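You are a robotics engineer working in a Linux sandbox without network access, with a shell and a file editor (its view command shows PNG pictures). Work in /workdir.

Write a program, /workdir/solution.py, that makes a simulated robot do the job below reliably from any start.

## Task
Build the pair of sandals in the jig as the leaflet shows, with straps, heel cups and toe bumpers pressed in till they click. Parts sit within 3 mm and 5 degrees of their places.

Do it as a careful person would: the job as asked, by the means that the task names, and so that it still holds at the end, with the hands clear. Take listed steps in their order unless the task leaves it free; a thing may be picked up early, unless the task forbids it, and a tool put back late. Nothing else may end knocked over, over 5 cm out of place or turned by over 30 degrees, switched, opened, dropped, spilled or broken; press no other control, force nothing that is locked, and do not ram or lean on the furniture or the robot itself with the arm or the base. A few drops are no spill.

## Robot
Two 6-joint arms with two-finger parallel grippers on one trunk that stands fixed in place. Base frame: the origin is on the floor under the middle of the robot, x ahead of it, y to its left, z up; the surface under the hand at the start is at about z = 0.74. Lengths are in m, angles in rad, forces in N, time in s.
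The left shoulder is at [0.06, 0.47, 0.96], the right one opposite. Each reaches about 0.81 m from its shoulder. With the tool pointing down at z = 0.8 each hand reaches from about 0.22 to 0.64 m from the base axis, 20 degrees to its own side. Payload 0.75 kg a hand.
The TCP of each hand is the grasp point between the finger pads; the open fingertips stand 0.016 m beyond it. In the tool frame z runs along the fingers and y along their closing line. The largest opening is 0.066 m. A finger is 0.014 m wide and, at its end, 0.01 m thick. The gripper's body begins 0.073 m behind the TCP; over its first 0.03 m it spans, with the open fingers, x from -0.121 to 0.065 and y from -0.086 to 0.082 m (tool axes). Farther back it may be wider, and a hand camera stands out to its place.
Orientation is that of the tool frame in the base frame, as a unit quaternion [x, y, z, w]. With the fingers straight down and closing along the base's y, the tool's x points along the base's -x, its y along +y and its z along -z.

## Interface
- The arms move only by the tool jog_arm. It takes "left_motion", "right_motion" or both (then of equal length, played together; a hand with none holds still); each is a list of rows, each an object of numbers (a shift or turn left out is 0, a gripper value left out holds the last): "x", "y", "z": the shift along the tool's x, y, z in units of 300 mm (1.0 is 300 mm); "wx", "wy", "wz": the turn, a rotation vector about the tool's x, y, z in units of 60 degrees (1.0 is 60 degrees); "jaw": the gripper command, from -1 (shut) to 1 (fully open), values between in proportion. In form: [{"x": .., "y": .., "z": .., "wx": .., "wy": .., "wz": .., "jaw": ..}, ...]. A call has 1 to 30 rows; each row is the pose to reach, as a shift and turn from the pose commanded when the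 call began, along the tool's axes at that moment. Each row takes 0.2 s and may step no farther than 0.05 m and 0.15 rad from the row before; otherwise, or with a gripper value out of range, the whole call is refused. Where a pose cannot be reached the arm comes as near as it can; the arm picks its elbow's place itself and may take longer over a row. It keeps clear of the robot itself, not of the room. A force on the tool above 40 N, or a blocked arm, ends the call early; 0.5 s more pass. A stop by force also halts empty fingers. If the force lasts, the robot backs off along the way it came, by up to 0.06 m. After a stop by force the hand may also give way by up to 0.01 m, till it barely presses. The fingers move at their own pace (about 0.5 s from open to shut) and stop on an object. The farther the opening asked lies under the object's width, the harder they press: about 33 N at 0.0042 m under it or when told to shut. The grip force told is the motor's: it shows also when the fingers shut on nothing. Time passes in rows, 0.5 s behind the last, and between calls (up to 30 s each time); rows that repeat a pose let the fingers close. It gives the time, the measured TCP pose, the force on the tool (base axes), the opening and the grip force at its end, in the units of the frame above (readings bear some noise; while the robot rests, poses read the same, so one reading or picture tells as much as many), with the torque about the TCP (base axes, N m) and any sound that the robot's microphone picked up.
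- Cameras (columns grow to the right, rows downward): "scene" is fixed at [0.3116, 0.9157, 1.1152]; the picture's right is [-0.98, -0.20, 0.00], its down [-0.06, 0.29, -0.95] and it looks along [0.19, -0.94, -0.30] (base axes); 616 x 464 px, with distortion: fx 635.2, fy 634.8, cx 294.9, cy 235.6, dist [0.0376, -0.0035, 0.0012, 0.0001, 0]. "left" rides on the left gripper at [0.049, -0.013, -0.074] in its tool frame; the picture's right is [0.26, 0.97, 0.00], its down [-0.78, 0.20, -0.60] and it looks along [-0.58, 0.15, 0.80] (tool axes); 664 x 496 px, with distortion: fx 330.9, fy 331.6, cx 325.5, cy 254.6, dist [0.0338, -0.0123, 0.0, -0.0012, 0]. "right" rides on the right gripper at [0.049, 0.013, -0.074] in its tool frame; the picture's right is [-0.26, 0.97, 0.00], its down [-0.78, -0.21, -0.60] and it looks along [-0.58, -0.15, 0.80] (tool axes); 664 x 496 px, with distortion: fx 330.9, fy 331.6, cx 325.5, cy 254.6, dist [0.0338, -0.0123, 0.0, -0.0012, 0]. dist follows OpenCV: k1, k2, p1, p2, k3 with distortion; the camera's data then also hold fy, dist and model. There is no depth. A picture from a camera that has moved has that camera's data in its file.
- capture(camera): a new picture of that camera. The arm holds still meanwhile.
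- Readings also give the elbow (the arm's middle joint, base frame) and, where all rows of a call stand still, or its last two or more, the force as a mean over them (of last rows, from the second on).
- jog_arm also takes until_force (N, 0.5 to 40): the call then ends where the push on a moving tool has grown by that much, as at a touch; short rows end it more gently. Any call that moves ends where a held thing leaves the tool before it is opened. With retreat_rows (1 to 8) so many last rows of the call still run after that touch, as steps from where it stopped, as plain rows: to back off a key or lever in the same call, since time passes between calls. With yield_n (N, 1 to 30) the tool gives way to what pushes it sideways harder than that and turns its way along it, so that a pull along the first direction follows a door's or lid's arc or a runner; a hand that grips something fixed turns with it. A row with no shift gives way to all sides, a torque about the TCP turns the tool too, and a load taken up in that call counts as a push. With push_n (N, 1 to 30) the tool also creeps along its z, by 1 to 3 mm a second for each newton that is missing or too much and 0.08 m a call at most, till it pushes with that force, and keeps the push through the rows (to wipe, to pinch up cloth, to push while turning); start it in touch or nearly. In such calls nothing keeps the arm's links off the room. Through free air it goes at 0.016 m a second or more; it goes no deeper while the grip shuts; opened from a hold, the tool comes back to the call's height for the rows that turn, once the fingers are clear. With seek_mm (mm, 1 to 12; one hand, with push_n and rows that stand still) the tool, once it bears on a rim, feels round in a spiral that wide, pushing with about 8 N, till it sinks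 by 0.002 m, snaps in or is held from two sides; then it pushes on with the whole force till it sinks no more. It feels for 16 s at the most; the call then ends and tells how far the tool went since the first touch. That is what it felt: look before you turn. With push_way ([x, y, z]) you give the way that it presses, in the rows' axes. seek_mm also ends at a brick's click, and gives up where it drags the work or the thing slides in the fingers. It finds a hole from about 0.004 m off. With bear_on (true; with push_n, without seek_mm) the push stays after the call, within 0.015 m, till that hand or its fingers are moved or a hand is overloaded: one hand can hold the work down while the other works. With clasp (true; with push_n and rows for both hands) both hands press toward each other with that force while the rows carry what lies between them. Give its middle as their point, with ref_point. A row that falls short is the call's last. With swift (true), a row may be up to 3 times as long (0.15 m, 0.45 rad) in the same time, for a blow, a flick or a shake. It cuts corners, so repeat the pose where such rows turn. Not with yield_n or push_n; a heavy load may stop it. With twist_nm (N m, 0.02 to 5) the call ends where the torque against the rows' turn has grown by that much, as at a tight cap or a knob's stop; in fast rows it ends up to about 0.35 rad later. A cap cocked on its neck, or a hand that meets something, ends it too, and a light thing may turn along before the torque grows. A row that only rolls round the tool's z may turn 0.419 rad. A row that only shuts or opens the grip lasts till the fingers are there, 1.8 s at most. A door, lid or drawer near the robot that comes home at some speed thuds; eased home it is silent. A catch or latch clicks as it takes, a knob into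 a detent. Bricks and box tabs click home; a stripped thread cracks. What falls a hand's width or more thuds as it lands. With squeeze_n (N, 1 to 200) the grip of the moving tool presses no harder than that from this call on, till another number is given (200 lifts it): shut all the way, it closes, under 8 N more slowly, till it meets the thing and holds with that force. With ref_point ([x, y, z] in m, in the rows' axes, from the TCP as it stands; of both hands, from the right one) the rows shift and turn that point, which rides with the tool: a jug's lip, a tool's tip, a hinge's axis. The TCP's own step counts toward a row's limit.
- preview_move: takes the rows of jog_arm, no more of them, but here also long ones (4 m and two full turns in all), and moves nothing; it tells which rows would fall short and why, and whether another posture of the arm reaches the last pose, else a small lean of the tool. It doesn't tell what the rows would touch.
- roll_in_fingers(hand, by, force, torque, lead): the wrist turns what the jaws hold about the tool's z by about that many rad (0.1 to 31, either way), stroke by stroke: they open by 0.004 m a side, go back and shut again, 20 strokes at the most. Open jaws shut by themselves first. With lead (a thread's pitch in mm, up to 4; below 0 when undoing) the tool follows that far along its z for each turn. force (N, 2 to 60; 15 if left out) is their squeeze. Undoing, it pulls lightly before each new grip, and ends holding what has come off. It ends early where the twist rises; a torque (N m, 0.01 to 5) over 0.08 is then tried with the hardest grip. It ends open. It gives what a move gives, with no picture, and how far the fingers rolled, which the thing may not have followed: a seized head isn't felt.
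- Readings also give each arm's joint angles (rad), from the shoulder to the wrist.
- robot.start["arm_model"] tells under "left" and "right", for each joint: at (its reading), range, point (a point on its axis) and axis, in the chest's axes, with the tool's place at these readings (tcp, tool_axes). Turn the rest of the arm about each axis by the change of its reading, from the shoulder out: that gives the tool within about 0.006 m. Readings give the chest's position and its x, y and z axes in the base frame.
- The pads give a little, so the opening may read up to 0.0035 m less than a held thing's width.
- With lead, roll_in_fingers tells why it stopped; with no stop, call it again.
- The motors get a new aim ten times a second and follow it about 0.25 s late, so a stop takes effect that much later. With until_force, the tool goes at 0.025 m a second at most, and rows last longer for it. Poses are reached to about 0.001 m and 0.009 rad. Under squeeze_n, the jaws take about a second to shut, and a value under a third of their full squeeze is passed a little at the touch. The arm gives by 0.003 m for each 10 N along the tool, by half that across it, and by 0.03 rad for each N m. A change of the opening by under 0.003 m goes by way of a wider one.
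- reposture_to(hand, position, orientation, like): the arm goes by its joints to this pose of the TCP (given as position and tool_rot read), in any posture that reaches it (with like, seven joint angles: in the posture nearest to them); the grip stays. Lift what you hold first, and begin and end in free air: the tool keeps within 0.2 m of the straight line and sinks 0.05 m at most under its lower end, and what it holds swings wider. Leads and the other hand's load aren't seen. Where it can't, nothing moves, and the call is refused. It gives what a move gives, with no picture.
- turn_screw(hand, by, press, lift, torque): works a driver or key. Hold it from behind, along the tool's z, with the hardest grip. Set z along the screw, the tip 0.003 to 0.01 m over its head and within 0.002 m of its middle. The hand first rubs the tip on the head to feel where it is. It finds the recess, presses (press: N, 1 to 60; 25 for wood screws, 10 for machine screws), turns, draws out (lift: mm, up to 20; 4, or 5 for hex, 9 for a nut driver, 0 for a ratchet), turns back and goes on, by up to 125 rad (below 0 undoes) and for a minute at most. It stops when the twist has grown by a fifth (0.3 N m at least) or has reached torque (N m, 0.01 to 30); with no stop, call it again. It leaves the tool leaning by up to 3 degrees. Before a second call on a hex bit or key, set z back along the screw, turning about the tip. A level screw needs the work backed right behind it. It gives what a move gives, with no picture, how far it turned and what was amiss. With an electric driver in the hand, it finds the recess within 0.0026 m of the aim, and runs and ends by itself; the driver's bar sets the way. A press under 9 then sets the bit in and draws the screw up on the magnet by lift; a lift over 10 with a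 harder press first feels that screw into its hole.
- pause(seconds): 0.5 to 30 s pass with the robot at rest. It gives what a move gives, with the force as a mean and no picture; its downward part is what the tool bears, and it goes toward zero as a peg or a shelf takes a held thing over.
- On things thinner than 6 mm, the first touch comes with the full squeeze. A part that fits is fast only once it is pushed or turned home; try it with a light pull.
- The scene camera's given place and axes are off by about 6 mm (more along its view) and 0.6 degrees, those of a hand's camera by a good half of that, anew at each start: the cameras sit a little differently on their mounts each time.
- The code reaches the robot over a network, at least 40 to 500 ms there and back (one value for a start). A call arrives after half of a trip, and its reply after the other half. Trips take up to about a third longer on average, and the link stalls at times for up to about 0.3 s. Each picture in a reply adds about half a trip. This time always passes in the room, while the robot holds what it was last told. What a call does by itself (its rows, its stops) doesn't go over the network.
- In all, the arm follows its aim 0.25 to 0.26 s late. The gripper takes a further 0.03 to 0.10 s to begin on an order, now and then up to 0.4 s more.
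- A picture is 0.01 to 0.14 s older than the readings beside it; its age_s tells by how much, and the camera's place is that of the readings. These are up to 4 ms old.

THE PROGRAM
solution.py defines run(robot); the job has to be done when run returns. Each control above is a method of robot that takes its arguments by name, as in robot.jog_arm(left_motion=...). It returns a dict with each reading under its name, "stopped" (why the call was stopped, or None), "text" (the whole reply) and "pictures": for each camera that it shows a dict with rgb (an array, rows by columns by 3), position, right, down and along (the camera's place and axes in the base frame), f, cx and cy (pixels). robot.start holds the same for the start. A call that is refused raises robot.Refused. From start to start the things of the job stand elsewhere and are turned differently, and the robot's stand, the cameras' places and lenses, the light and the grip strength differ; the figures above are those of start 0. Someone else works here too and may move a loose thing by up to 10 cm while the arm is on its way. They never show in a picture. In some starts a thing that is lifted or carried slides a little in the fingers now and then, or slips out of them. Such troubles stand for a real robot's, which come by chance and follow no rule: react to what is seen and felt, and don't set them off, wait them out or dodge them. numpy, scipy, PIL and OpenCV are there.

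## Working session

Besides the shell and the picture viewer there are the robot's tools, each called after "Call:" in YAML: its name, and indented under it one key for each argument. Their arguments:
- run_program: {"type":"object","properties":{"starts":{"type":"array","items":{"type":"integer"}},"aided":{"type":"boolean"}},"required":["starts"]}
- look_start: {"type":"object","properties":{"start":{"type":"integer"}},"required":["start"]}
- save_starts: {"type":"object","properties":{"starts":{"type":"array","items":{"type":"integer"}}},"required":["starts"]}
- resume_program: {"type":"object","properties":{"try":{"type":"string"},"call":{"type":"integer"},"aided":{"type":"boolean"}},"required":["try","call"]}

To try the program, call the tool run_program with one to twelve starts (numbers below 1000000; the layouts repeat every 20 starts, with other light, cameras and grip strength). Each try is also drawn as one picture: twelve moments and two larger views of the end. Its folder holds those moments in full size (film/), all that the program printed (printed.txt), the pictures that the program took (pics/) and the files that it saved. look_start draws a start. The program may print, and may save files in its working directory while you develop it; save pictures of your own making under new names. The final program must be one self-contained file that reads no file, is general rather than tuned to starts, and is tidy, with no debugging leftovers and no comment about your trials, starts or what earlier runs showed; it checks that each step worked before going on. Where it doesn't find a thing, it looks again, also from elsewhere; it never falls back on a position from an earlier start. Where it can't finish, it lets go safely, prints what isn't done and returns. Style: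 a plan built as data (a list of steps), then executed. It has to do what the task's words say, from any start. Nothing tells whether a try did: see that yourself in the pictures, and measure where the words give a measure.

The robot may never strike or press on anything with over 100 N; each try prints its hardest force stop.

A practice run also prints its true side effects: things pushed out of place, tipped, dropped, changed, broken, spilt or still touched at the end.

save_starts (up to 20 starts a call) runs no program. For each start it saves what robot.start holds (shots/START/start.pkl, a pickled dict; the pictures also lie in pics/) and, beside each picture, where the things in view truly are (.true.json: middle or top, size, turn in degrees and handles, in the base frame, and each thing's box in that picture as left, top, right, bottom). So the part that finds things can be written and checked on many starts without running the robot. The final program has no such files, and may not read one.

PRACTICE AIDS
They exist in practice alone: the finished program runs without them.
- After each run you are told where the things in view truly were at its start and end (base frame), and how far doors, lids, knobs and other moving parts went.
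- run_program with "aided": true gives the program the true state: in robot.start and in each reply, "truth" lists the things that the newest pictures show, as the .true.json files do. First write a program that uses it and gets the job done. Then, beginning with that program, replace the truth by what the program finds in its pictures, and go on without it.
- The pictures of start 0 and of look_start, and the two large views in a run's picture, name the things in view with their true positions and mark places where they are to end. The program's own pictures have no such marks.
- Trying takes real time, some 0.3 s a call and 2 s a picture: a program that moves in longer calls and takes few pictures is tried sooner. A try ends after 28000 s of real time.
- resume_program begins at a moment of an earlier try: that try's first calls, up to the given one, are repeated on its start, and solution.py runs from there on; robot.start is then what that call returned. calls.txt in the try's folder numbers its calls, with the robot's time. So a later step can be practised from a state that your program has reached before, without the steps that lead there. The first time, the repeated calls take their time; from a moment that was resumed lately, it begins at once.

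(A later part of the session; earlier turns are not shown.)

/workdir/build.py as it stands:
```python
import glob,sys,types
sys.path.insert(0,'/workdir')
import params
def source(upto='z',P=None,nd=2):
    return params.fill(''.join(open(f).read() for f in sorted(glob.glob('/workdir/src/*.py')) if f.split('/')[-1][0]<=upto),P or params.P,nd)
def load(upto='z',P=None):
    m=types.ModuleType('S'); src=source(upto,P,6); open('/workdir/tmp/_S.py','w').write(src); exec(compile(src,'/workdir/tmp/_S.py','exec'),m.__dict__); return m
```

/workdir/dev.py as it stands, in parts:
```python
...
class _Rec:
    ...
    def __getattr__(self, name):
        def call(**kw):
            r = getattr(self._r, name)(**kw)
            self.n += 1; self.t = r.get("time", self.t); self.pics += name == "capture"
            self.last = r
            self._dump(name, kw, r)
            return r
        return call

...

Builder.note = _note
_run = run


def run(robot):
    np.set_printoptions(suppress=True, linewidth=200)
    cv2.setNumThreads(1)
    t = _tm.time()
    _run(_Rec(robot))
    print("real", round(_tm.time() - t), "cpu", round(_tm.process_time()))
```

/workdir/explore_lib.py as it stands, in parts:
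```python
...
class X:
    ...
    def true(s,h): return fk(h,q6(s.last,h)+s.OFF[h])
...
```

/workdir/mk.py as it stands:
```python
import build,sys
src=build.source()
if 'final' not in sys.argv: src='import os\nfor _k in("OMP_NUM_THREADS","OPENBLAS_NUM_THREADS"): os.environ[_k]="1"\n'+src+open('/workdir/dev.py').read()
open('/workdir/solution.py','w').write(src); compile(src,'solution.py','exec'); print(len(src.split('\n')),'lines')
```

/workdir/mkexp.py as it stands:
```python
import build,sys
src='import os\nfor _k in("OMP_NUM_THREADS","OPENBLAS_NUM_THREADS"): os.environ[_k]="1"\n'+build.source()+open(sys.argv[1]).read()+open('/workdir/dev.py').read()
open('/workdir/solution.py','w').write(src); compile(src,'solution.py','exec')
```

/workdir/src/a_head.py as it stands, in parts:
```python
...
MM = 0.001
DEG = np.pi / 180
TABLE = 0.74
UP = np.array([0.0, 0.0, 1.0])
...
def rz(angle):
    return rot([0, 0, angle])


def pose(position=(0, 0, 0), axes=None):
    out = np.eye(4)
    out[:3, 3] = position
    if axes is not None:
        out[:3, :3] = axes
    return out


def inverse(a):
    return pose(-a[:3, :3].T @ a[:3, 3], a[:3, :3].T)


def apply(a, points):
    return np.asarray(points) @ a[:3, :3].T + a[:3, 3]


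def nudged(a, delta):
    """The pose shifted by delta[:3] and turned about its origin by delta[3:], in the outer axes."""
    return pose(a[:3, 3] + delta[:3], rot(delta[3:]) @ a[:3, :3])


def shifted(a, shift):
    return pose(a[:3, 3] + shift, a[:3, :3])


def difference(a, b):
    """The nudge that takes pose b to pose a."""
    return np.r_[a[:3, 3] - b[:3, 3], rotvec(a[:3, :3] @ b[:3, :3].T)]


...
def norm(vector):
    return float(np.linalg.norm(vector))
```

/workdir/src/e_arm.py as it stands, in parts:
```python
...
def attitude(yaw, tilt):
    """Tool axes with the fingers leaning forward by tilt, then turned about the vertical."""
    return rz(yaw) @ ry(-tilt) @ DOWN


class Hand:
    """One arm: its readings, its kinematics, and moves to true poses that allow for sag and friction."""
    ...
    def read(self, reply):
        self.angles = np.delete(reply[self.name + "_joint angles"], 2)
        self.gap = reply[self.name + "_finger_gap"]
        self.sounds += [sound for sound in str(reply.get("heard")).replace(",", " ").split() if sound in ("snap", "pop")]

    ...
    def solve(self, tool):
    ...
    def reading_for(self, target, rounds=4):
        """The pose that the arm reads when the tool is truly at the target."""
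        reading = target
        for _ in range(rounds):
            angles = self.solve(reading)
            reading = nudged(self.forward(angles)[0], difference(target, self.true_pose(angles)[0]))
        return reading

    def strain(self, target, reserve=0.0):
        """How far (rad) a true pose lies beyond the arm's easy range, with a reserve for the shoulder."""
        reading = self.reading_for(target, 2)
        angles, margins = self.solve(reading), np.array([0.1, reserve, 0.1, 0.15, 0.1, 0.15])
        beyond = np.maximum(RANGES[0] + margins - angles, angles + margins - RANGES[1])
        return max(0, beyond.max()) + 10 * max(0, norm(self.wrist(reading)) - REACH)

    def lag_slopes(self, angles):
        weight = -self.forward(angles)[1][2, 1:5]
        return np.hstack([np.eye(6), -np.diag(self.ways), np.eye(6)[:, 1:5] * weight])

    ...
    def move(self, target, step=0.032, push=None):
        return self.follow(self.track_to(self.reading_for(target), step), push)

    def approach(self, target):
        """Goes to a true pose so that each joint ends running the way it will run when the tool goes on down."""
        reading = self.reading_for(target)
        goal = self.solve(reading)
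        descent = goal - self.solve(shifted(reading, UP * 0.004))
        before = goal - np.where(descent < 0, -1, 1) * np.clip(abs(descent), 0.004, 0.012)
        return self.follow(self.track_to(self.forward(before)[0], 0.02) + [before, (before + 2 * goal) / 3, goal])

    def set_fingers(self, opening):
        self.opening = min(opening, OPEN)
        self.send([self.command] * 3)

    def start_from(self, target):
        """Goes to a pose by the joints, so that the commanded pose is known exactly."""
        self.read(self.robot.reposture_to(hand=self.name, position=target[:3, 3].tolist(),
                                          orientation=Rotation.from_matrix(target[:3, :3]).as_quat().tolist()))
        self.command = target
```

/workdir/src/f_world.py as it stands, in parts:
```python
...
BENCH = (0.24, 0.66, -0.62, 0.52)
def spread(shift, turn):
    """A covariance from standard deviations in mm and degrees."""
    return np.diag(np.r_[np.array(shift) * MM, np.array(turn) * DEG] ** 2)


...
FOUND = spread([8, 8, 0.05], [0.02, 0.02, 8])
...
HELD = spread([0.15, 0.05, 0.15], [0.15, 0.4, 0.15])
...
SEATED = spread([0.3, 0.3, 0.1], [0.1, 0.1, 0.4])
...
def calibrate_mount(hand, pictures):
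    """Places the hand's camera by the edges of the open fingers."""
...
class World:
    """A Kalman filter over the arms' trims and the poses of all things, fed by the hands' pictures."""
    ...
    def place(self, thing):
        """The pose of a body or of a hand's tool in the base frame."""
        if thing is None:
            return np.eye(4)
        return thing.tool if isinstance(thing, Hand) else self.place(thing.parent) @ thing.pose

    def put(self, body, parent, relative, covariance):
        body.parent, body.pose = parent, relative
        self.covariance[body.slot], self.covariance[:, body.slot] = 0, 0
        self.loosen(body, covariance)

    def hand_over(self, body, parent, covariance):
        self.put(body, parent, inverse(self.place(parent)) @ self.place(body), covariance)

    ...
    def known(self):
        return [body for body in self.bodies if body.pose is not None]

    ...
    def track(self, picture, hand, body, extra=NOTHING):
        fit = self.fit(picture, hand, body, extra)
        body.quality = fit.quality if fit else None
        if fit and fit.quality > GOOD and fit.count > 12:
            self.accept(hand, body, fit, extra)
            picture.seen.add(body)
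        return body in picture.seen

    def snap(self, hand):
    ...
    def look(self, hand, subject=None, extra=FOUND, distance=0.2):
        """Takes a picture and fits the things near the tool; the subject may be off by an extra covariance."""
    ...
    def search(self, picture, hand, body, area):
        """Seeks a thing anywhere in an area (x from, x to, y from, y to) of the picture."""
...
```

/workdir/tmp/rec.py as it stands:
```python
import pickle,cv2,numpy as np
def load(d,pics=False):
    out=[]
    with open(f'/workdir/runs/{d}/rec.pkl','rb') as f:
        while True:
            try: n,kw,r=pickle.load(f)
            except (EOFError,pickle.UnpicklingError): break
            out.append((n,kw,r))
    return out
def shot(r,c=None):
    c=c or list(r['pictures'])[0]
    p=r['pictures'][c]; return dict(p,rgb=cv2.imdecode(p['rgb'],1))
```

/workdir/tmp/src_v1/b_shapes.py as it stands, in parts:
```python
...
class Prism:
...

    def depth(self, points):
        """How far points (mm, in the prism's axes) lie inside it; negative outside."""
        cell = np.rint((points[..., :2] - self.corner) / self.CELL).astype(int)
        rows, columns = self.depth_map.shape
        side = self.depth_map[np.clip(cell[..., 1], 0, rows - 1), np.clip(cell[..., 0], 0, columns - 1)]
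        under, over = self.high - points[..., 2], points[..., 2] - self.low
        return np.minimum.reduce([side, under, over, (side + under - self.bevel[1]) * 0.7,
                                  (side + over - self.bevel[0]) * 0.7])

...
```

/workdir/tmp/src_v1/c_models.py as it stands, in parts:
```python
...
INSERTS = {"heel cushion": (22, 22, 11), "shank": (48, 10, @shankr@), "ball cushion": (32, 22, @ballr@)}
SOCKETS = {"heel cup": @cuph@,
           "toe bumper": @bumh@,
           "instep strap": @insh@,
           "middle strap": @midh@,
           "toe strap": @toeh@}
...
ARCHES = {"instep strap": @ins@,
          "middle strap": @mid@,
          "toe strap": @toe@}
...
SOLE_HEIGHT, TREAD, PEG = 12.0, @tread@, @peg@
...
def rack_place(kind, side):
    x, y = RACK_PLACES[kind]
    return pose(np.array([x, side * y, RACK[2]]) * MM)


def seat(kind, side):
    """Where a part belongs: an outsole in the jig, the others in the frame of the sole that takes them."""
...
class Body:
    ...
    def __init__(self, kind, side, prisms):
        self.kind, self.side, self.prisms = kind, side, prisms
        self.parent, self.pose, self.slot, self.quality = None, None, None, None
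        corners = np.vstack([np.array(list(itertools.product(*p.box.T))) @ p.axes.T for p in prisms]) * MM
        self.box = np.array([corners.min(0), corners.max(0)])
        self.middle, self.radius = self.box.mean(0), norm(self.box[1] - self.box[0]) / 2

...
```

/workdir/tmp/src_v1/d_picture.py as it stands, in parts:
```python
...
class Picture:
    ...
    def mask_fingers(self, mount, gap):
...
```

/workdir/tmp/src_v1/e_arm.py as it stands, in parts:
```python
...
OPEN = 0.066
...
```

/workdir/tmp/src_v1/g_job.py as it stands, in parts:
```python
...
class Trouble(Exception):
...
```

```bash
cd /workdir; python - <<'E'
p='/workdir/src/b_shapes.py'; s=open(p).read()
s=s.replace('''    def depth(self, points):''','''    def rims(self):
        """Points round the lower and the upper rim (metres, in the body's frame)."""
        loop = self.loops[0][::6]
        return np.array([np.c_[loop, np.full(len(loop), level)] for level in (self.low, self.high)]) @ self.axes.T * MM

    def depth(self, points):''')
open(p,'w').write(s)
p='/workdir/src/c_models.py'; s=open(p).read()
s=s.replace('''        corners = np.vstack([np.array(list(itertools.product(*p.box.T))) @ p.axes.T for p in prisms]) * MM
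        self.box = np.array([corners.min(0), corners.max(0)])
''','''        self.rims = [prism.rims() for prism in prisms]
        self.points = np.vstack([rims.reshape(-1, 3) for rims in self.rims])
        self.box = np.array([self.points.min(0), self.points.max(0)])
''')
open(p,'w').write(s)
E
cat > src/g_plan.py <<'E'
# ---------------------------------------------------------------- choosing a grasp

Hold = namedtuple("Hold", "contact width heading cost")
Grasp = namedtuple("Grasp", "cost hand symmetry tool width")
PAD = np.array([3.0, 0, 12]) * MM


def cup_hold(skew):
    """Across the cup's wings; a hand that comes at it askew has to pass the farther wing."""
    angle = skew * DEG
    beyond = 17 * abs(np.sin(angle))
    contact = (7.5 + beyond * np.cos(angle), beyond * np.sin(angle), 22 - 0.12 * abs(skew))
    return Hold(contact, 40.5 * np.cos(angle) + 6, skew, 3 * abs(skew))


HOLDS = {"outsole": [Hold((-26, 0, 7.5), 54, 0, 0)],
         "footbed": [Hold((-26, 0, 7.5), 54, 0, 0)],
         "shank": [Hold((0, 0, 12), 10, 0, 0), Hold((0, 0, 12), 48, 90, 25), Hold((0, 0, 12), 48, -90, 25)],
         "heel cushion": [Hold((0, 0, 14), 22, 0, 0)],
         "ball cushion": [Hold((0, 0, 14), 22, 0, 0), Hold((0, 0, 14), 32, 90, 25), Hold((0, 0, 14), 32, -90, 25)],
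         "heel cup": [cup_hold(skew) for skew in (0, 6, -6, 12, -12, 16, 20, 24, 28, 32)],
         "toe bumper": [Hold((-5.5, 0, 10), 44, skew, 3 * abs(skew)) for skew in (0, 6, -6, 12, -12)],
         "instep strap": [Hold((0, 0, 14), 48, 0, 0)],
         "middle strap": [Hold((0, 0, 10), 60, 0, 0)],
         "toe strap": [Hold((0, 0, 9), 60, 0, 0)]}


def symmetries(part):
    """The turns that leave a part looking the same."""
    step = 15 if part.kind == "heel cushion" else 180 if part.kind in INSERTS or part.kind in ARCHES else 360
    return [pose(axes=rz(turn * DEG)) for turn in range(0, 360, step)]


def hand_points(opening):
    """Points on the fingers and on the front of the gripper's body, in the tool frame."""
    grid = np.meshgrid(np.linspace(0, 0.065, 17), np.linspace(0, 1, 6), np.linspace(0, 1, 4), (1, -1))
    back, across, out, side = (values.ravel() for values in grid)
    fingers = np.c_[-0.003 - 0.36 * back + across * (0.012 + 0.55 * back),
                    side * (opening / 2 + out * (0.005 + 0.42 * back)), 0.016 - back]
    grid = np.meshgrid(np.linspace(-0.121, 0.065, 14), np.linspace(-0.086, 0.082, 19), (-0.073, -0.103))
    return np.vstack([fingers, np.stack(grid, -1).reshape(-1, 3)])


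class Relief:
    """A map of how high the known things stand over the bench."""
    CORNER, SIZE = np.array([0.15, -0.75]), (1400, 750)

    def __init__(self, world, but=()):
        patches = []
        for body in world.known():
            if body not in but and not isinstance(body.parent, Hand):
                for rims in body.rims:
                    rims = apply(world.place(body), rims)
                    cells = np.int32(np.rint((rims[..., :2] - self.CORNER) / MM))
                    level = abs(cells[0] - cells[1]).max() < 3
                    patches.append((rims[..., 2].max(), cells[1] if level else cv2.convexHull(np.vstack(cells))))
        behind_rack = self.CORNER[0] + np.arange(self.SIZE[1]) * MM - world.place(world.rack)[0, 3] - 0.045
        leaflet = TABLE + 1.5 * np.maximum(behind_rack, 0)
        self.maps = {0: np.tile(np.float32(leaflet), (self.SIZE[0], 1))}
        for top, outline in sorted(patches, key=lambda patch: patch[0]):
            cv2.fillPoly(self.maps[0], [outline], top)

    def under(self, points, margin=0):
        """The greatest height within a margin (mm) of each point."""
        if margin not in self.maps:
            self.maps[margin] = cv2.dilate(self.maps[0], np.ones((2 * margin + 1,) * 2))
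        cells = np.clip(np.rint((points[..., :2] - self.CORNER) / MM).astype(int), 0, np.array(self.SIZE[::-1]) - 1)
        return self.maps[margin][cells[..., 1], cells[..., 0]]

    def room(self, points, margin=0):
        return float(np.min(points[..., 2] - self.under(points, margin)))

    def crowding(self, points):
        """A cost that grows as the points come near to things."""
        return sum(cost * (self.room(points, margin) < 0) for margin, cost in ((0, 150), (2, 30), (5, 10)))


def plan_grasp(world, hand, part, goal):
    """The most upright hold that the arm reaches both where the part is and where it goes, with room for the hand."""
    relief, best = Relief(world, [part]), Grasp(np.inf, hand, None, None, None)
    ends = [(world.place(part) @ symmetry, symmetry) for symmetry in symmetries(part)]
    for hold in HOLDS[part.kind]:
        points = hand_points(min(OPEN, (hold.width + 14) * MM))
        for tilt in range(10, 65, 3):
            tool = pose(np.array(hold.contact) * MM, attitude(hold.heading * DEG, tilt * DEG)) @ pose(-PAD)
            cost = tilt + hold.cost
            if cost < best.cost:
                cost += 3000 * hand.strain(goal @ tool, 0.06 if part.kind in SOCKETS else 0.03)
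                cost += relief.crowding(apply(goal @ tool, points))
            for start, symmetry in ends:
                at = start @ tool
                total = cost + 25 * (1 - np.cos(np.arctan2(-at[0, 1], at[1, 1]) + 0.3 * hand.side))
                if total < best.cost:
                    total += relief.crowding(apply(at, points))
                if total < best.cost:
                    total += 3000 * hand.strain(at, 0.012)
                if total < best.cost:
                    best = Grasp(total, hand, symmetry, tool, hold.width * MM)
    return best


E
rm src/g_job.py; cat > src/h_job.py <<'E'
# ---------------------------------------------------------------- the job

Step = namedtuple("Step", "kind side")
PLAN = [Step("outsole", 1), Step("outsole", -1),
        Step("shank", -1), Step("shank", 1),
        Step("heel cushion", 1), Step("ball cushion", 1), Step("heel cushion", -1), Step("ball cushion", -1),
        Step("footbed", -1), Step("footbed", 1),
        Step("heel cup", 1), Step("heel cup", -1), Step("toe bumper", -1), Step("toe bumper", 1),
        Step("toe strap", 1), Step("middle strap", 1), Step("instep strap", 1),
        Step("toe strap", -1), Step("middle strap", -1), Step("instep strap", -1)]

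ENTRY = {"outsole": 7, "footbed": 13, **dict.fromkeys(INSERTS, 7), **dict.fromkeys(SOCKETS, PEG)}
PUSHES = (5, 9, 13, 18, 24, 30)


class Builder:
    def __init__(self, robot):
        self.world = World(robot)
        self.hands = self.world.hands

    def note(self, *words):
        pass

    # ------------------------------------------------------------ looking round

    def lookout(self, hand, x, y, z=1.0):
        return pose([x, hand.side * y - 0.05, z], attitude(0, 0))

    def area(self, side):
        return BENCH[:2] + ((-0.05, BENCH[3]) if side > 0 else (BENCH[2], -0.05))

    def survey(self):
        world = self.world
        for hand in self.hands.values():
            hand.start_from(self.lookout(hand, 0.33, 0.19))
        for hand in self.hands.values():
            picture = world.snap(hand)
            if not calibrate_mount(hand, [picture]):
                raise Trouble("fingers not seen")
            picture.mask_fingers(hand.mount, hand.gap)
            if world.jig.pose is None:
                if not world.search(picture, hand, world.jig, BENCH):
                    raise Trouble("jig not seen")
                world.put(world.rack, None, world.jig.pose @ pose([0.18, 0, 0]), spread([15, 15, 0.05], [0.02, 0.02, 2]))
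                for (kind, side), part in world.parts.items():
                    if kind in SOCKETS:
                        world.put(part, world.rack, rack_place(kind, side), SEATED)
            else:
                world.track(picture, hand, world.jig)
            for body in [world.rack] + [p for p in world.known() if p.parent is world.rack and p.side == hand.side]:
                world.track(picture, hand, body)
            loose = [p for (kind, side), p in world.parts.items() if side == hand.side and kind not in SOCKETS]
            for x, y in ((0.36, 0.36), (0.42, 0.36), (0.30, 0.30)):
                for part in loose:
                    if part.pose is None:
                        world.search(picture, hand, part, self.area(hand.side))
                if all(part.pose is not None for part in loose) and x != 0.36:
                    break
                hand.move(self.lookout(hand, x, y))
                picture = world.look(hand, distance=0.6)
            self.note("survey", hand.name, [(str(p), p.quality and round(p.quality, 2), p.pose is not None and np.round(p.pose[:2, 3], 4)) for p in loose])

    def locate(self, part):
        """Seeks a part that is not where it was."""
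        world, hand = self.world, self.hands[part.side]
        part.pose = None
        self.park(self.hands[-hand.side])
        for x, y in ((0.36, 0.33), (0.42, 0.40), (0.30, 0.25), (0.42, 0.22)):
            self.travel(hand, self.lookout(hand, x, y, 0.97))
            picture = world.look(hand, distance=0.6)
            if world.search(picture, hand, part, self.area(part.side)):
                self.note("located", str(part), part.quality, part.pose[:2, 3])
                return
        raise Trouble(f"the {part} is nowhere to be seen")

    # ------------------------------------------------------------ moving about

    def travel(self, hand, target):
        """Goes up, over everything on the way, and down to the target or as near above it as is safe."""
        relief, tool, points = Relief(self.world), hand.tool, hand_points(hand.opening)
        if hand.load is not None:
            points = np.vstack([points, apply(hand.load.pose, hand.load.points[::3])])
        way = [nudged(tool, difference(target, tool) * share) for share in np.linspace(0, 1, 25)]
        height = max(at[2, 3] - relief.room(apply(at, points), 15) for at in way) + 0.012
        if tool[2, 3] < height - 0.004:
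            hand.move(shifted(tool, UP * (height - tool[2, 3])))
        hand.move(shifted(target, UP * max(0, height - target[2, 3])))

    def park(self, hand):
        if hand.side * (hand.tool[1, 3] + 0.05) < 0.25:
            self.travel(hand, pose([0.38, hand.side * 0.3 - 0.05, 0.92], attitude(0, 10 * DEG)))

    def reach(self, hand, target, tolerance):
        for _ in range(3):
            hand.move(target, 0.012)
            miss = difference(hand.tool, target)
            self.note("reach", np.round(miss[:3] / MM, 1), np.round(miss[3:] / DEG, 1))
            if norm(miss[:3]) < tolerance:
                break
        return norm(miss[:3])

    # ------------------------------------------------------------ picking

    def base_of(self, part):
        """What a part is fitted into."""
        if part.kind == "outsole":
            return self.world.jig
        return self.world.parts["footbed" if part.kind in SOCKETS else "outsole", part.side]

    def goal(self, part):
        return self.world.place(self.base_of(part)) @ seat(part.kind, part.side)

    def choose_grasp(self, part):
        grasp = plan_grasp(self.world, self.hands[part.side], part, self.goal(part))
        if grasp.cost > 70:
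            grasp = min(grasp, plan_grasp(self.world, self.hands[-part.side], part, self.goal(part)), key=lambda g: g.cost)
        part.pose = part.pose @ grasp.symmetry
        self.note("grasp", str(part), grasp.hand.name, round(grasp.cost), "tilt", round(np.arccos(-grasp.tool[2, 2]) / DEG),
                  "skew", round(np.arctan2(-grasp.tool[0, 1], grasp.tool[1, 1]) / DEG))
        return grasp

    def pick(self, part):
        world = self.world
        for _ in range(4):
            grasp = self.choose_grasp(part)
            hand, expected = grasp.hand, world.place(part)
            self.park(self.hands[-hand.side])
            hand.opening = min(OPEN, grasp.width + 0.014)
            rise = UP * (apply(expected, part.points)[:, 2].max() + 0.03 - (expected @ grasp.tool)[2, 3])
            self.travel(hand, shifted(expected @ grasp.tool, rise))
            if norm(difference(hand.tool, shifted(expected @ grasp.tool, rise))[:3]) > 0.008:
                hand.move(shifted(expected @ grasp.tool, rise))
            world.look(hand, part, FOUND if part.parent is None else SEATED)
            moved = difference(world.place(part), expected)
            self.note("seen", part.quality, np.round(moved / np.repeat([MM, DEG], 3), 1))
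            if (part.quality or 0) < 0.6:
                self.locate(part)
            elif norm(moved[:2]) < 0.012 and abs(moved[5]) < 10 * DEG:
                break
        else:
            raise Trouble(f"the {part} does not stay in view")
        target = world.place(part) @ grasp.tool
        if norm(difference(hand.tool, target)[:2]) > 0.003:
            hand.move(shifted(target, rise - UP * 0.008))
        if self.reach(hand, target, 1.5 * MM) > 5 * MM:
            self.note("far off")
        hand.set_fingers(0)
        self.note("gap", hand.gap, grasp.width)
        if not -0.006 < hand.gap - grasp.width < 0.004:
            raise Trouble(f"the fingers did not close on the {part}")
        if part.parent is None:
            middle = inverse(hand.tool) @ world.place(part)
            part.pose = shifted(part.pose, -hand.tool[:3, 1] * apply(middle, apply(grasp.tool, PAD))[1])
        world.look(hand, part, spread([2, 2, 0], [0, 0, 4]) if part.parent is None else SEATED)
        sunk = ENTRY[part.kind] * (part.parent is not None)
        world.hand_over(part, hand, HELD * 4)
        hand.load = part
        self.note("held", part.quality, np.round(difference(inverse(part.pose), grasp.tool) / np.repeat([MM, DEG], 3), 1))
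        if sunk:
            hand.move(shifted(hand.tool, UP * (sunk + 8) * MM), 0.005)
        return grasp

    # ------------------------------------------------------------ fitting

    def miss(self, part):
        """How far the part is from its seat: mm and degrees."""
        return difference(self.world.place(part), self.goal(part)) / np.repeat([MM, DEG], 3)

    def tool_for(self, part, height, aside=(0, 0)):
        return shifted(self.goal(part), np.r_[aside, height] * MM) @ inverse(part.pose)

    def check_hold(self, hand, grasp):
        if hand.gap < grasp.width - 0.008:
            raise Trouble(f"the {hand.load} slipped from the fingers")

    def line_up(self, hand, grasp, height, aside):
        """Hovers with the part over its seat until the camera shows it true."""
        part = hand.load
        for _ in range(5):
            hand.approach(self.tool_for(part, height, aside))
            self.check_hold(hand, grasp)
            picture = self.world.look(hand)
            miss = self.miss(part)
            self.note("hover", np.round(miss, 1), part.quality, [(str(b), round(b.quality, 2)) for b in picture.seen])
            if norm(miss[:2] - aside) + abs(miss[5]) * DEG * part.radius / MM < 1.0:
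                break

    def sink(self, hand, height, push, aside=(0, 0)):
        hand.move(self.tool_for(hand.load, height, aside), 0.004, push)
        self.note("sink", height, push, np.round(self.miss(hand.load), 1), hand.sounds)
        return self.miss(hand.load)[2]

    def fit_in(self, grasp):
        world, hand = self.world, grasp.hand
        part, entry = hand.load, ENTRY[hand.load.kind]
        hover = entry + (6 if part.radius > 0.05 else 5)
        self.travel(hand, self.tool_for(part, hover + 6))
        self.check_hold(hand, grasp)
        world.look(hand)
        for aside in ((0, 0), (0, 0), (1.2, 0), (-1.2, 0), (0, 1.2), (0, -1.2)):
            self.line_up(hand, grasp, hover, aside)
            if self.sink(hand, entry - 4.5, 1.5, aside) < entry - 3:
                break
            world.look(hand)
            self.note("blocked", np.round(self.miss(part), 1))
            if self.miss(part)[2] < entry - 3:
                break
        hand.sounds.clear()
        for push in PUSHES if part.kind in SOCKETS else (4, 8):
            if self.sink(hand, 0, push) < 1 and part.kind not in SOCKETS or "snap" in hand.sounds:
                break
        self.let_go(hand, grasp.width + 0.014)
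        world.put(part, self.base_of(part), inverse(world.place(self.base_of(part))) @ self.released, spread([1, 1, 2], [1.5, 1.5, 1]))
        world.look(hand, part, spread([2, 2, 3], [2, 2, 2]))
        self.note("placed", str(part), np.round(self.miss(part), 1), part.quality, hand.sounds)

    def let_go(self, hand, opening):
        part = hand.load
        self.released = self.world.place(part)
        hand.set_fingers(opening)
        self.note("opened", hand.sounds)
        hand.load = None
        self.world.put(part, None, self.released, FOUND)
        hand.move(shifted(hand.tool, UP * (apply(self.released, part.points)[:, 2].max() + 0.028 - hand.tool[2, 3])))

    def do(self, step):
        part = self.world.parts[step.kind, step.side]
        for _ in range(3):
            try:
                if part.pose is None:
                    self.locate(part)
                return self.fit_in(self.pick(part))
            except Trouble as trouble:
                self.note("TROUBLE", trouble)
                for hand in self.hands.values():
                    if hand.load is not None or hand.opening == 0:
                        hand.load, part.pose = None, None
                        hand.set_fingers(OPEN)
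                        hand.move(shifted(hand.tool, UP * 0.05))


def run(robot):
    builder = Builder(robot)
    builder.survey()
    for step in PLAN:
        builder.do(step)
    for hand in builder.hands.values():
        builder.park(hand)
E
python - <<'E'
p='/workdir/dev.py'; s=open(p).read()
s=s.replace('''Builder.note = _note
''','''Builder.note = _note
_learn = Hand.learn_lag


def _learn2(self):
    aim = self.solve(shifted(self.command, self.lag[AIM]))
    miss = self.angles - aim - self.lag_slopes(self.angles) @ self.lag[:16]
    _learn(self)
    r = self.robot
    print(f"      lag [{r.n} {r.t:.1f}] {self.name[0]}", np.round(miss / MM, 1), "".join("+" if w > 0 and x > .0025 else "-" if x > .0025 else "." for w, x in zip(self.ways, self.run)), "aim", np.round(self.lag[AIM] / MM, 1), "play", np.round(self.lag[6:12] / MM, 1), "q2", self.angles[1])


Hand.learn_lag = _learn2
''')
s=s.replace('''            self.last = r
''','''            self.last = r
            if r.get("stopped") or r.get("heard") or "out of reach" in r["text"]:
                print(f"   !! [{self.n}]", r.get("stopped"), r.get("heard"), "REACH" * ("out of reach" in r["text"]), r.get("left_contact_force"), r.get("right_contact_force"))
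''')
open(p,'w').write(s)
E
cat > tmp/t6.py <<'E'
import sys,time; sys.path[:0]=['/workdir/tmp','/workdir']
import rec,build,numpy as np
S=build.load(); R=rec.load('009_start1')
class Rb: start=R[0][2]
B=S.Builder(Rb); W=B.world; B.note=lambda *a: print(*a)
W.put(W.jig,None,S.pose([.465,-.05,.74]),S.SEATED); W.put(W.rack,None,S.pose([.64,-.05,.74]),S.SEATED)
for (k,s),p in W.parts.items():
    if k in S.SOCKETS: W.put(p,W.rack,S.rack_place(k,s),S.SEATED)
for k,s,x,y,a in (('outsole',1,.487,.14,-4),('footbed',1,.445,.25,-10),('heel cushion',1,.517,.38,0),('ball cushion',1,.579,.366,7),('shank',1,.464,.372,-29),('outsole',-1,.482,-.233,-4),('footbed',-1,.48,-.358,10),('heel cushion',-1,.343,-.425,0),('ball cushion',-1,.455,-.483,70),('shank',-1,.467,-.441,80)):
    W.put(W.parts[k,s],None,S.pose([x,y,.74],S.rz(a*S.DEG)),S.SEATED)
for h in B.hands.values(): h.trim[1]=float(sys.argv[1]) if len(sys.argv)>1 else 0
for st in S.PLAN:
    p=W.parts[st]; t=time.time(); g=B.choose_grasp(p)
    h=g.hand; a=W.place(p)@g.tool; b=B.goal(p)@g.tool; rl=S.Relief(W,[p]); pts=S.hand_points(min(.066,g.width+.014))
    print('    ',round(time.time()-t,2),np.round(h.solve(h.reading_for(a)),2),np.round(h.solve(h.reading_for(b)),2),[round(rl.room(S.apply(x,pts),m)*1e3,1) for x in (a,b) for m in (0,5)])
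    W.put(p,B.base_of(p),S.seat(*st),S.SEATED)
E
export OMP_NUM_THREADS=1; python tmp/t6.py; python tmp/t6.py -0.04 | grep -A1 -E "cup|bump"
```

```text
grasp left outsole left 11 tilt 10 skew 0
     0.39 [ 0.73  0.76  1.45 -0.15  0.8   0.75] [ 0.93  1.04  0.86 -0.15  1.14  0.98] [2.5, 2.5, 2.5, 2.5]
grasp right outsole right 12 tilt 10 skew 0
     0.3 [ 0.59  0.62  1.74 -0.18  0.65  0.79] [ 0.8   0.77  1.42 -0.17  0.84  0.91] [2.5, 2.5, 2.5, 2.5]
grasp right shank right 24 tilt 10 skew 0
     0.05 [-0.01  0.53  1.89  0.27  0.7  -1.61] [ 0.79  0.77  1.37 -0.16  0.88  0.88] [7.0, 7.0, 0.0, 0.0]
grasp left shank left 11 tilt 10 skew 0
     0.06 [ 0.21  0.5   1.97  0.1   0.51 -0.38] [ 0.91  1.06  0.79 -0.15  1.19  0.96] [7.0, 7.0, 0.0, 0.0]
grasp left heel cushion left 10 tilt 10 skew 0
     0.07 [ 0.19  0.6   1.75  0.02  0.62 -0.09] [ 0.98  0.92  1.06 -0.17  1.07  1.05] [9.0, 9.0, 2.0, 2.0]
grasp left ball cushion left 21 tilt 19 skew 0
     0.08 [ 0.24  0.7   1.58 -0.22  0.56  0.53] [ 0.89  1.16  0.6  -0.28  1.18  0.97] [8.3, 8.3, 1.3, 1.3]
grasp right heel cushion right 10 tilt 10 skew 0
     0.04 [ 0.14  0.24  2.48  0.08  0.25 -0.2 ] [ 0.86  0.67  1.56 -0.18  0.81  0.98] [9.0, 9.0, 2.0, 2.0]
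grasp right ball cushion right 20 tilt 10 skew 0
     0.05 [-0.12  0.5   1.96  0.28  0.66 -1.55] [ 0.72  0.9   1.11 -0.14  1.01  0.79] [9.0, 9.0, 2.0, 2.0]
grasp right footbed right 10 tilt 10 skew 0
     0.03 [ 0.27  0.49  2.   -0.04  0.47  0.13] [ 0.8   0.74  1.42 -0.16  0.87  0.9 ] [2.5, 2.5, 14.5, 4.2]
grasp left footbed left 10 tilt 10 skew 0
     0.04 [ 0.57  0.52  1.95 -0.14  0.52  0.51] [ 0.93  1.02  0.86 -0.15  1.16  0.98] [2.5, 2.5, 14.5, 4.6]
grasp left heel cup right 207 tilt 58 skew 24
     3.24 [ 0.74  1.23  0.71 -0.91  0.35  1.06] [ 1.18  0.77  1.67 -1.79  0.64  2.31] [5.0, -5.2, 11.9, 11.9]
grasp right heel cup right 38 tilt 37 skew 0
     0.17 [ 0.69  1.2   0.57 -0.5   0.91  0.9 ] [ 1.06  0.55  1.85 -1.02  0.66  1.87] [15.2, 15.2, 32.1, 15.2]
grasp right toe bumper right 17 tilt 16 skew 0
     0.05 [ 0.52  1.17  0.55 -0.15  1.18  0.56] [ 0.7   0.96  0.94 -0.21  1.03  0.79] [4.5, 4.4, 11.9, 4.5]
grasp left toe bumper left 41 tilt 40 skew 0
     0.14 [ 0.73  1.19  0.64 -0.61  0.85  1.03] [ 0.92  1.13  0.74 -0.7   0.93  1.25] [3.1, 3.1, 8.3, 3.1]
grasp left toe strap left 36 tilt 25 skew 0
     0.09 [ 0.28  0.81  1.31 -0.21  0.61  0.43] [ 0.9   1.13  0.65 -0.38  1.11  1.02] [2.8, -9.9, 2.8, 2.8]
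grasp left middle strap left 24 tilt 13 skew 0
     0.08 [ 0.4   1.06  0.76 -0.1   1.11  0.44] [ 0.88  1.14  0.58 -0.18  1.28  0.92] [4.8, -5.1, 4.8, 4.8]
grasp left instep strap left 23 tilt 22 skew 0
     0.09 [ 0.55  1.14  0.63 -0.23  1.06  0.63] [ 0.97  0.93  1.02 -0.38  1.    1.14] [8.0, 8.0, 32.0, 8.0]
grasp right toe strap right 33 tilt 22 skew 0
     0.06 [ 0.09  0.78  1.37 -0.06  0.62  0.13] [ 0.76  0.82  1.25 -0.36  0.82  0.98] [3.0, -11.4, 3.0, 3.0]
grasp right middle strap right 21 tilt 10 skew 0
     0.04 [ 0.23  0.95  0.97 -0.05  1.05  0.25] [ 0.74  0.82  1.21 -0.14  0.99  0.82] [5.0, -5.9, 5.0, 5.0]
grasp right instep strap right 11 tilt 10 skew 0
     0.03 [ 0.37  1.07  0.71 -0.07  1.19  0.39] [ 0.79  0.73  1.36 -0.15  0.93  0.87] [9.0, 9.0, 33.0, 9.0]
grasp left heel cup right 327 tilt 58 skew 24
     3.87 [ 0.74  1.27  0.71 -0.91  0.35  1.06] [ 1.18  0.81  1.67 -1.79  0.64  2.31] [5.0, -5.2, 11.9, 11.9]
grasp right heel cup right 41 tilt 40 skew 0
     0.28 [ 0.69  1.2   0.67 -0.59  0.83  0.99] [ 1.08  0.6   1.87 -1.12  0.68  1.98] [15.1, 15.1, 32.0, 15.1]
grasp right toe bumper right 20 tilt 19 skew 0
     0.06 [ 0.52  1.14  0.7  -0.19  1.06  0.59] [ 0.72  0.97  1.01 -0.26  0.96  0.84] [4.3, 4.1, 11.4, 4.3]
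grasp left toe bumper left 44 tilt 43 skew 0
     0.18 [ 0.74  1.21  0.72 -0.71  0.79  1.13] [ 0.93  1.16  0.8  -0.78  0.89  1.34] [3.0, 3.0, 7.9, 3.0]
```

```bash
cd /workdir; ls runs/007_start0/film; python - <<'E'
import cv2,numpy as np
ims=[]
for s,box in ((3,(20,0,260,200)),(6,(80,0,320,200)),(9,(280,0,520,200)),(8,(200,40,440,240)),(10,(40,0,280,200)),(5,(300,0,540,200))):
    im=cv2.imread(f'shots/{s}/pics/000_scene.png')[box[1]:box[3],box[0]:box[2]]
    im=np.uint8(255*(im/255.)**.6)
    ims.append(cv2.resize(im,None,fx=2.4,fy=2.4,interpolation=cv2.INTER_CUBIC))
cv2.imwrite('tmp/m1.png',np.vstack([np.hstack(ims[:3]),np.hstack(ims[3:])]))
E
```

```text
00_0s.png
01_51s.png
02_108s.png
03_160s.png
04_255s.png
05_399s.png
06_620s.png
07_812s.png
08_1005s.png
09_1180s.png
10_1457s.png
11_1760s.png
```

View /workdir/tmp/m1.png

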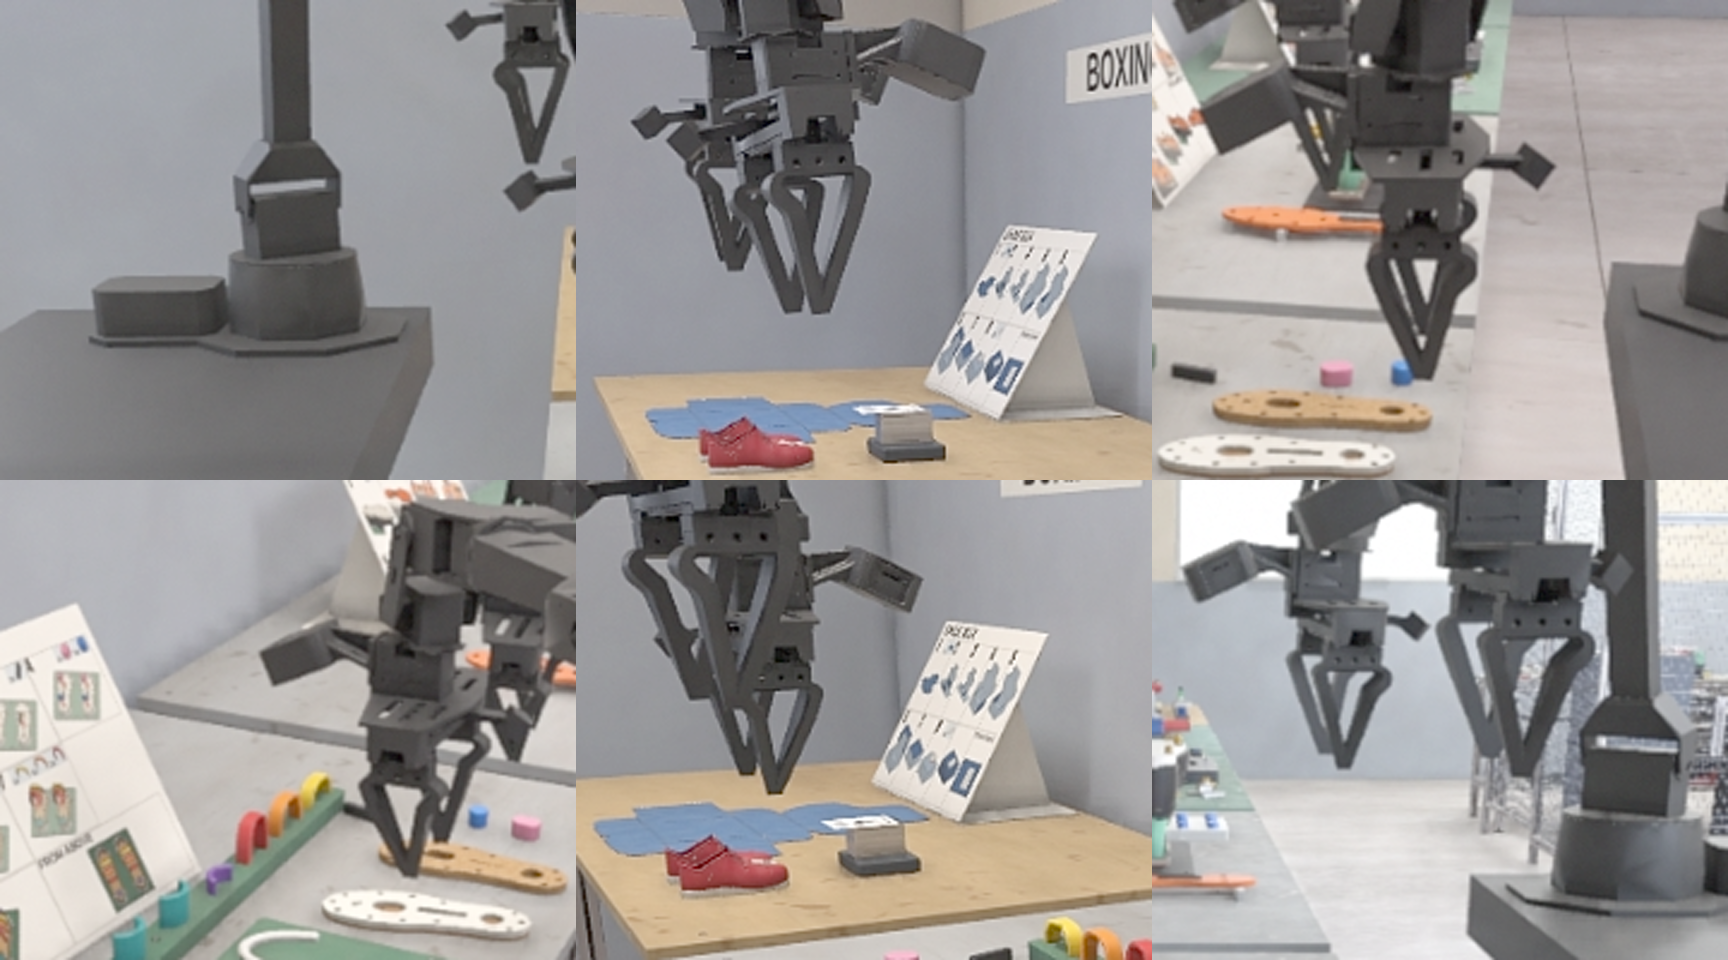

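```bash
cd /workdir; python - <<'E'
p='/workdir/src/g_plan.py'; s=open(p).read()
s=s.replace('''    beyond = 17 * abs(np.sin(angle))
    contact = (7.5 + beyond * np.cos(angle), beyond * np.sin(angle), 22 - 0.12 * abs(skew))
''','''    beyond = 11 * abs(np.sin(angle))
    contact = (7.5 + beyond * np.cos(angle), beyond * np.sin(angle), min(22 + 0.3 * abs(skew), 27))
''')
s=s.replace('''    grid = np.meshgrid(np.linspace(-0.121, 0.065, 14), np.linspace(-0.086, 0.082, 19), (-0.073, -0.103))
    return np.vstack([fingers, np.stack(grid, -1).reshape(-1, 3)])
''','''    blocks = [np.stack(np.meshgrid(np.linspace(*xs, 6), np.arange(-y, y + MM, 0.008), zs), -1).reshape(-1, 3)
              for xs, y, zs in GRIPPER_BLOCKS]
    return np.vstack([fingers, *blocks])
''')
s=s.replace('''PAD = np.array([3.0, 0, 12]) * MM
''','''PAD = np.array([3.0, 0, 12]) * MM
GRIPPER_BLOCKS = [((-0.03, 0.035), 0.088, (-0.073, -0.103)), ((0.04, 0.065), 0.028, (-0.073, -0.095)),
                  ((-0.121, -0.05), 0.04, (-0.085, -0.13))]
''')
s=s.replace("(0, 6, -6, 12, -12, 16, 20, 24, 28, 32)","(0, 6, -6, 12, -12, 15, 18, 21, 24, 27, 30)")
s=s.replace('''        points = hand_points(min(OPEN, (hold.width + 14) * MM))
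        for tilt in range(10, 65, 3):
            tool = pose(np.array(hold.contact) * MM, attitude(hold.heading * DEG, tilt * DEG)) @ pose(-PAD)
            cost = tilt + hold.cost
            if cost < best.cost:
''','''        points = hand_points(min(OPEN, (hold.width + 14) * MM))
        for tilt in range(10, 65, 3):
            tool = pose(np.array(hold.contact) * MM, attitude(hold.heading * DEG, tilt * DEG)) @ pose(-PAD)
            cost = tilt + hold.cost
            if cost < best.cost:
''')
s=s.replace("((0, 150), (2, 30), (5, 10))","((0, 150), (2, 30), (4, 5))")
open(p,'w').write(s)
E
export OMP_NUM_THREADS=1; for o in 0.02 0 -0.02 -0.04; do python tmp/t6.py $o | grep -A1 -E "left heel cup"; done;  python tmp/t6.py | grep -A1 strap
```

```text
grasp left heel cup right 115 tilt 61 skew 18
     3.28 [ 0.78  1.2   0.72 -1.18  0.44  1.38] [ 1.22  0.77  1.63 -1.69  0.77  2.3 ] [7.4, 7.4, 21.9, 19.8]
grasp left heel cup right 124 tilt 61 skew 21
     3.08 [ 0.76  1.2   0.77 -1.19  0.37  1.37] [ 1.21  0.78  1.67 -1.77  0.73  2.34] [7.4, 7.4, 19.8, 19.8]
grasp left heel cup right 136 tilt 64 skew 24
     3.62 [ 0.75  1.21  0.84 -1.5   0.3   1.65] [ 1.2   0.8   1.71 -1.93  0.75  2.46] [6.5, 2.0, 19.9, 19.9]
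grasp left heel cup right 158 tilt 61 skew 30
     3.68 [ 0.71  1.21  0.84 -1.14  0.18  1.23] [ 1.16  0.78  1.75 -2.04  0.62  2.48] [10.2, -0.8, 19.8, 19.8]
grasp left toe strap left 31 tilt 25 skew 0
     0.09 [ 0.28  0.81  1.31 -0.21  0.61  0.43] [ 0.9   1.13  0.65 -0.38  1.11  1.02] [2.8, -9.9, 2.8, 2.8]
grasp left middle strap left 19 tilt 13 skew 0
     0.04 [ 0.4   1.06  0.76 -0.1   1.11  0.44] [ 0.88  1.14  0.58 -0.18  1.28  0.92] [4.8, -5.1, 4.8, 4.8]
grasp left instep strap left 23 tilt 22 skew 0
     0.06 [ 0.55  1.14  0.63 -0.23  1.06  0.63] [ 0.97  0.93  1.02 -0.38  1.    1.14] [8.0, 8.0, 32.0, 8.0]
grasp right toe strap right 28 tilt 22 skew 0
     0.06 [ 0.09  0.78  1.37 -0.06  0.62  0.13] [ 0.76  0.82  1.25 -0.36  0.82  0.98] [3.0, -11.4, 3.0, 3.0]
grasp right middle strap right 16 tilt 10 skew 0
     0.04 [ 0.23  0.95  0.97 -0.05  1.05  0.25] [ 0.74  0.82  1.21 -0.14  0.99  0.82] [5.0, -5.9, 5.0, 5.0]
grasp right instep strap right 11 tilt 10 skew 0
     0.03 [ 0.37  1.07  0.71 -0.07  1.19  0.39] [ 0.79  0.73  1.36 -0.15  0.93  0.87] [9.0, 9.0, 33.0, 9.0]
```

```bash
cd /workdir; python mk.py
```

```text
1448 lines
```

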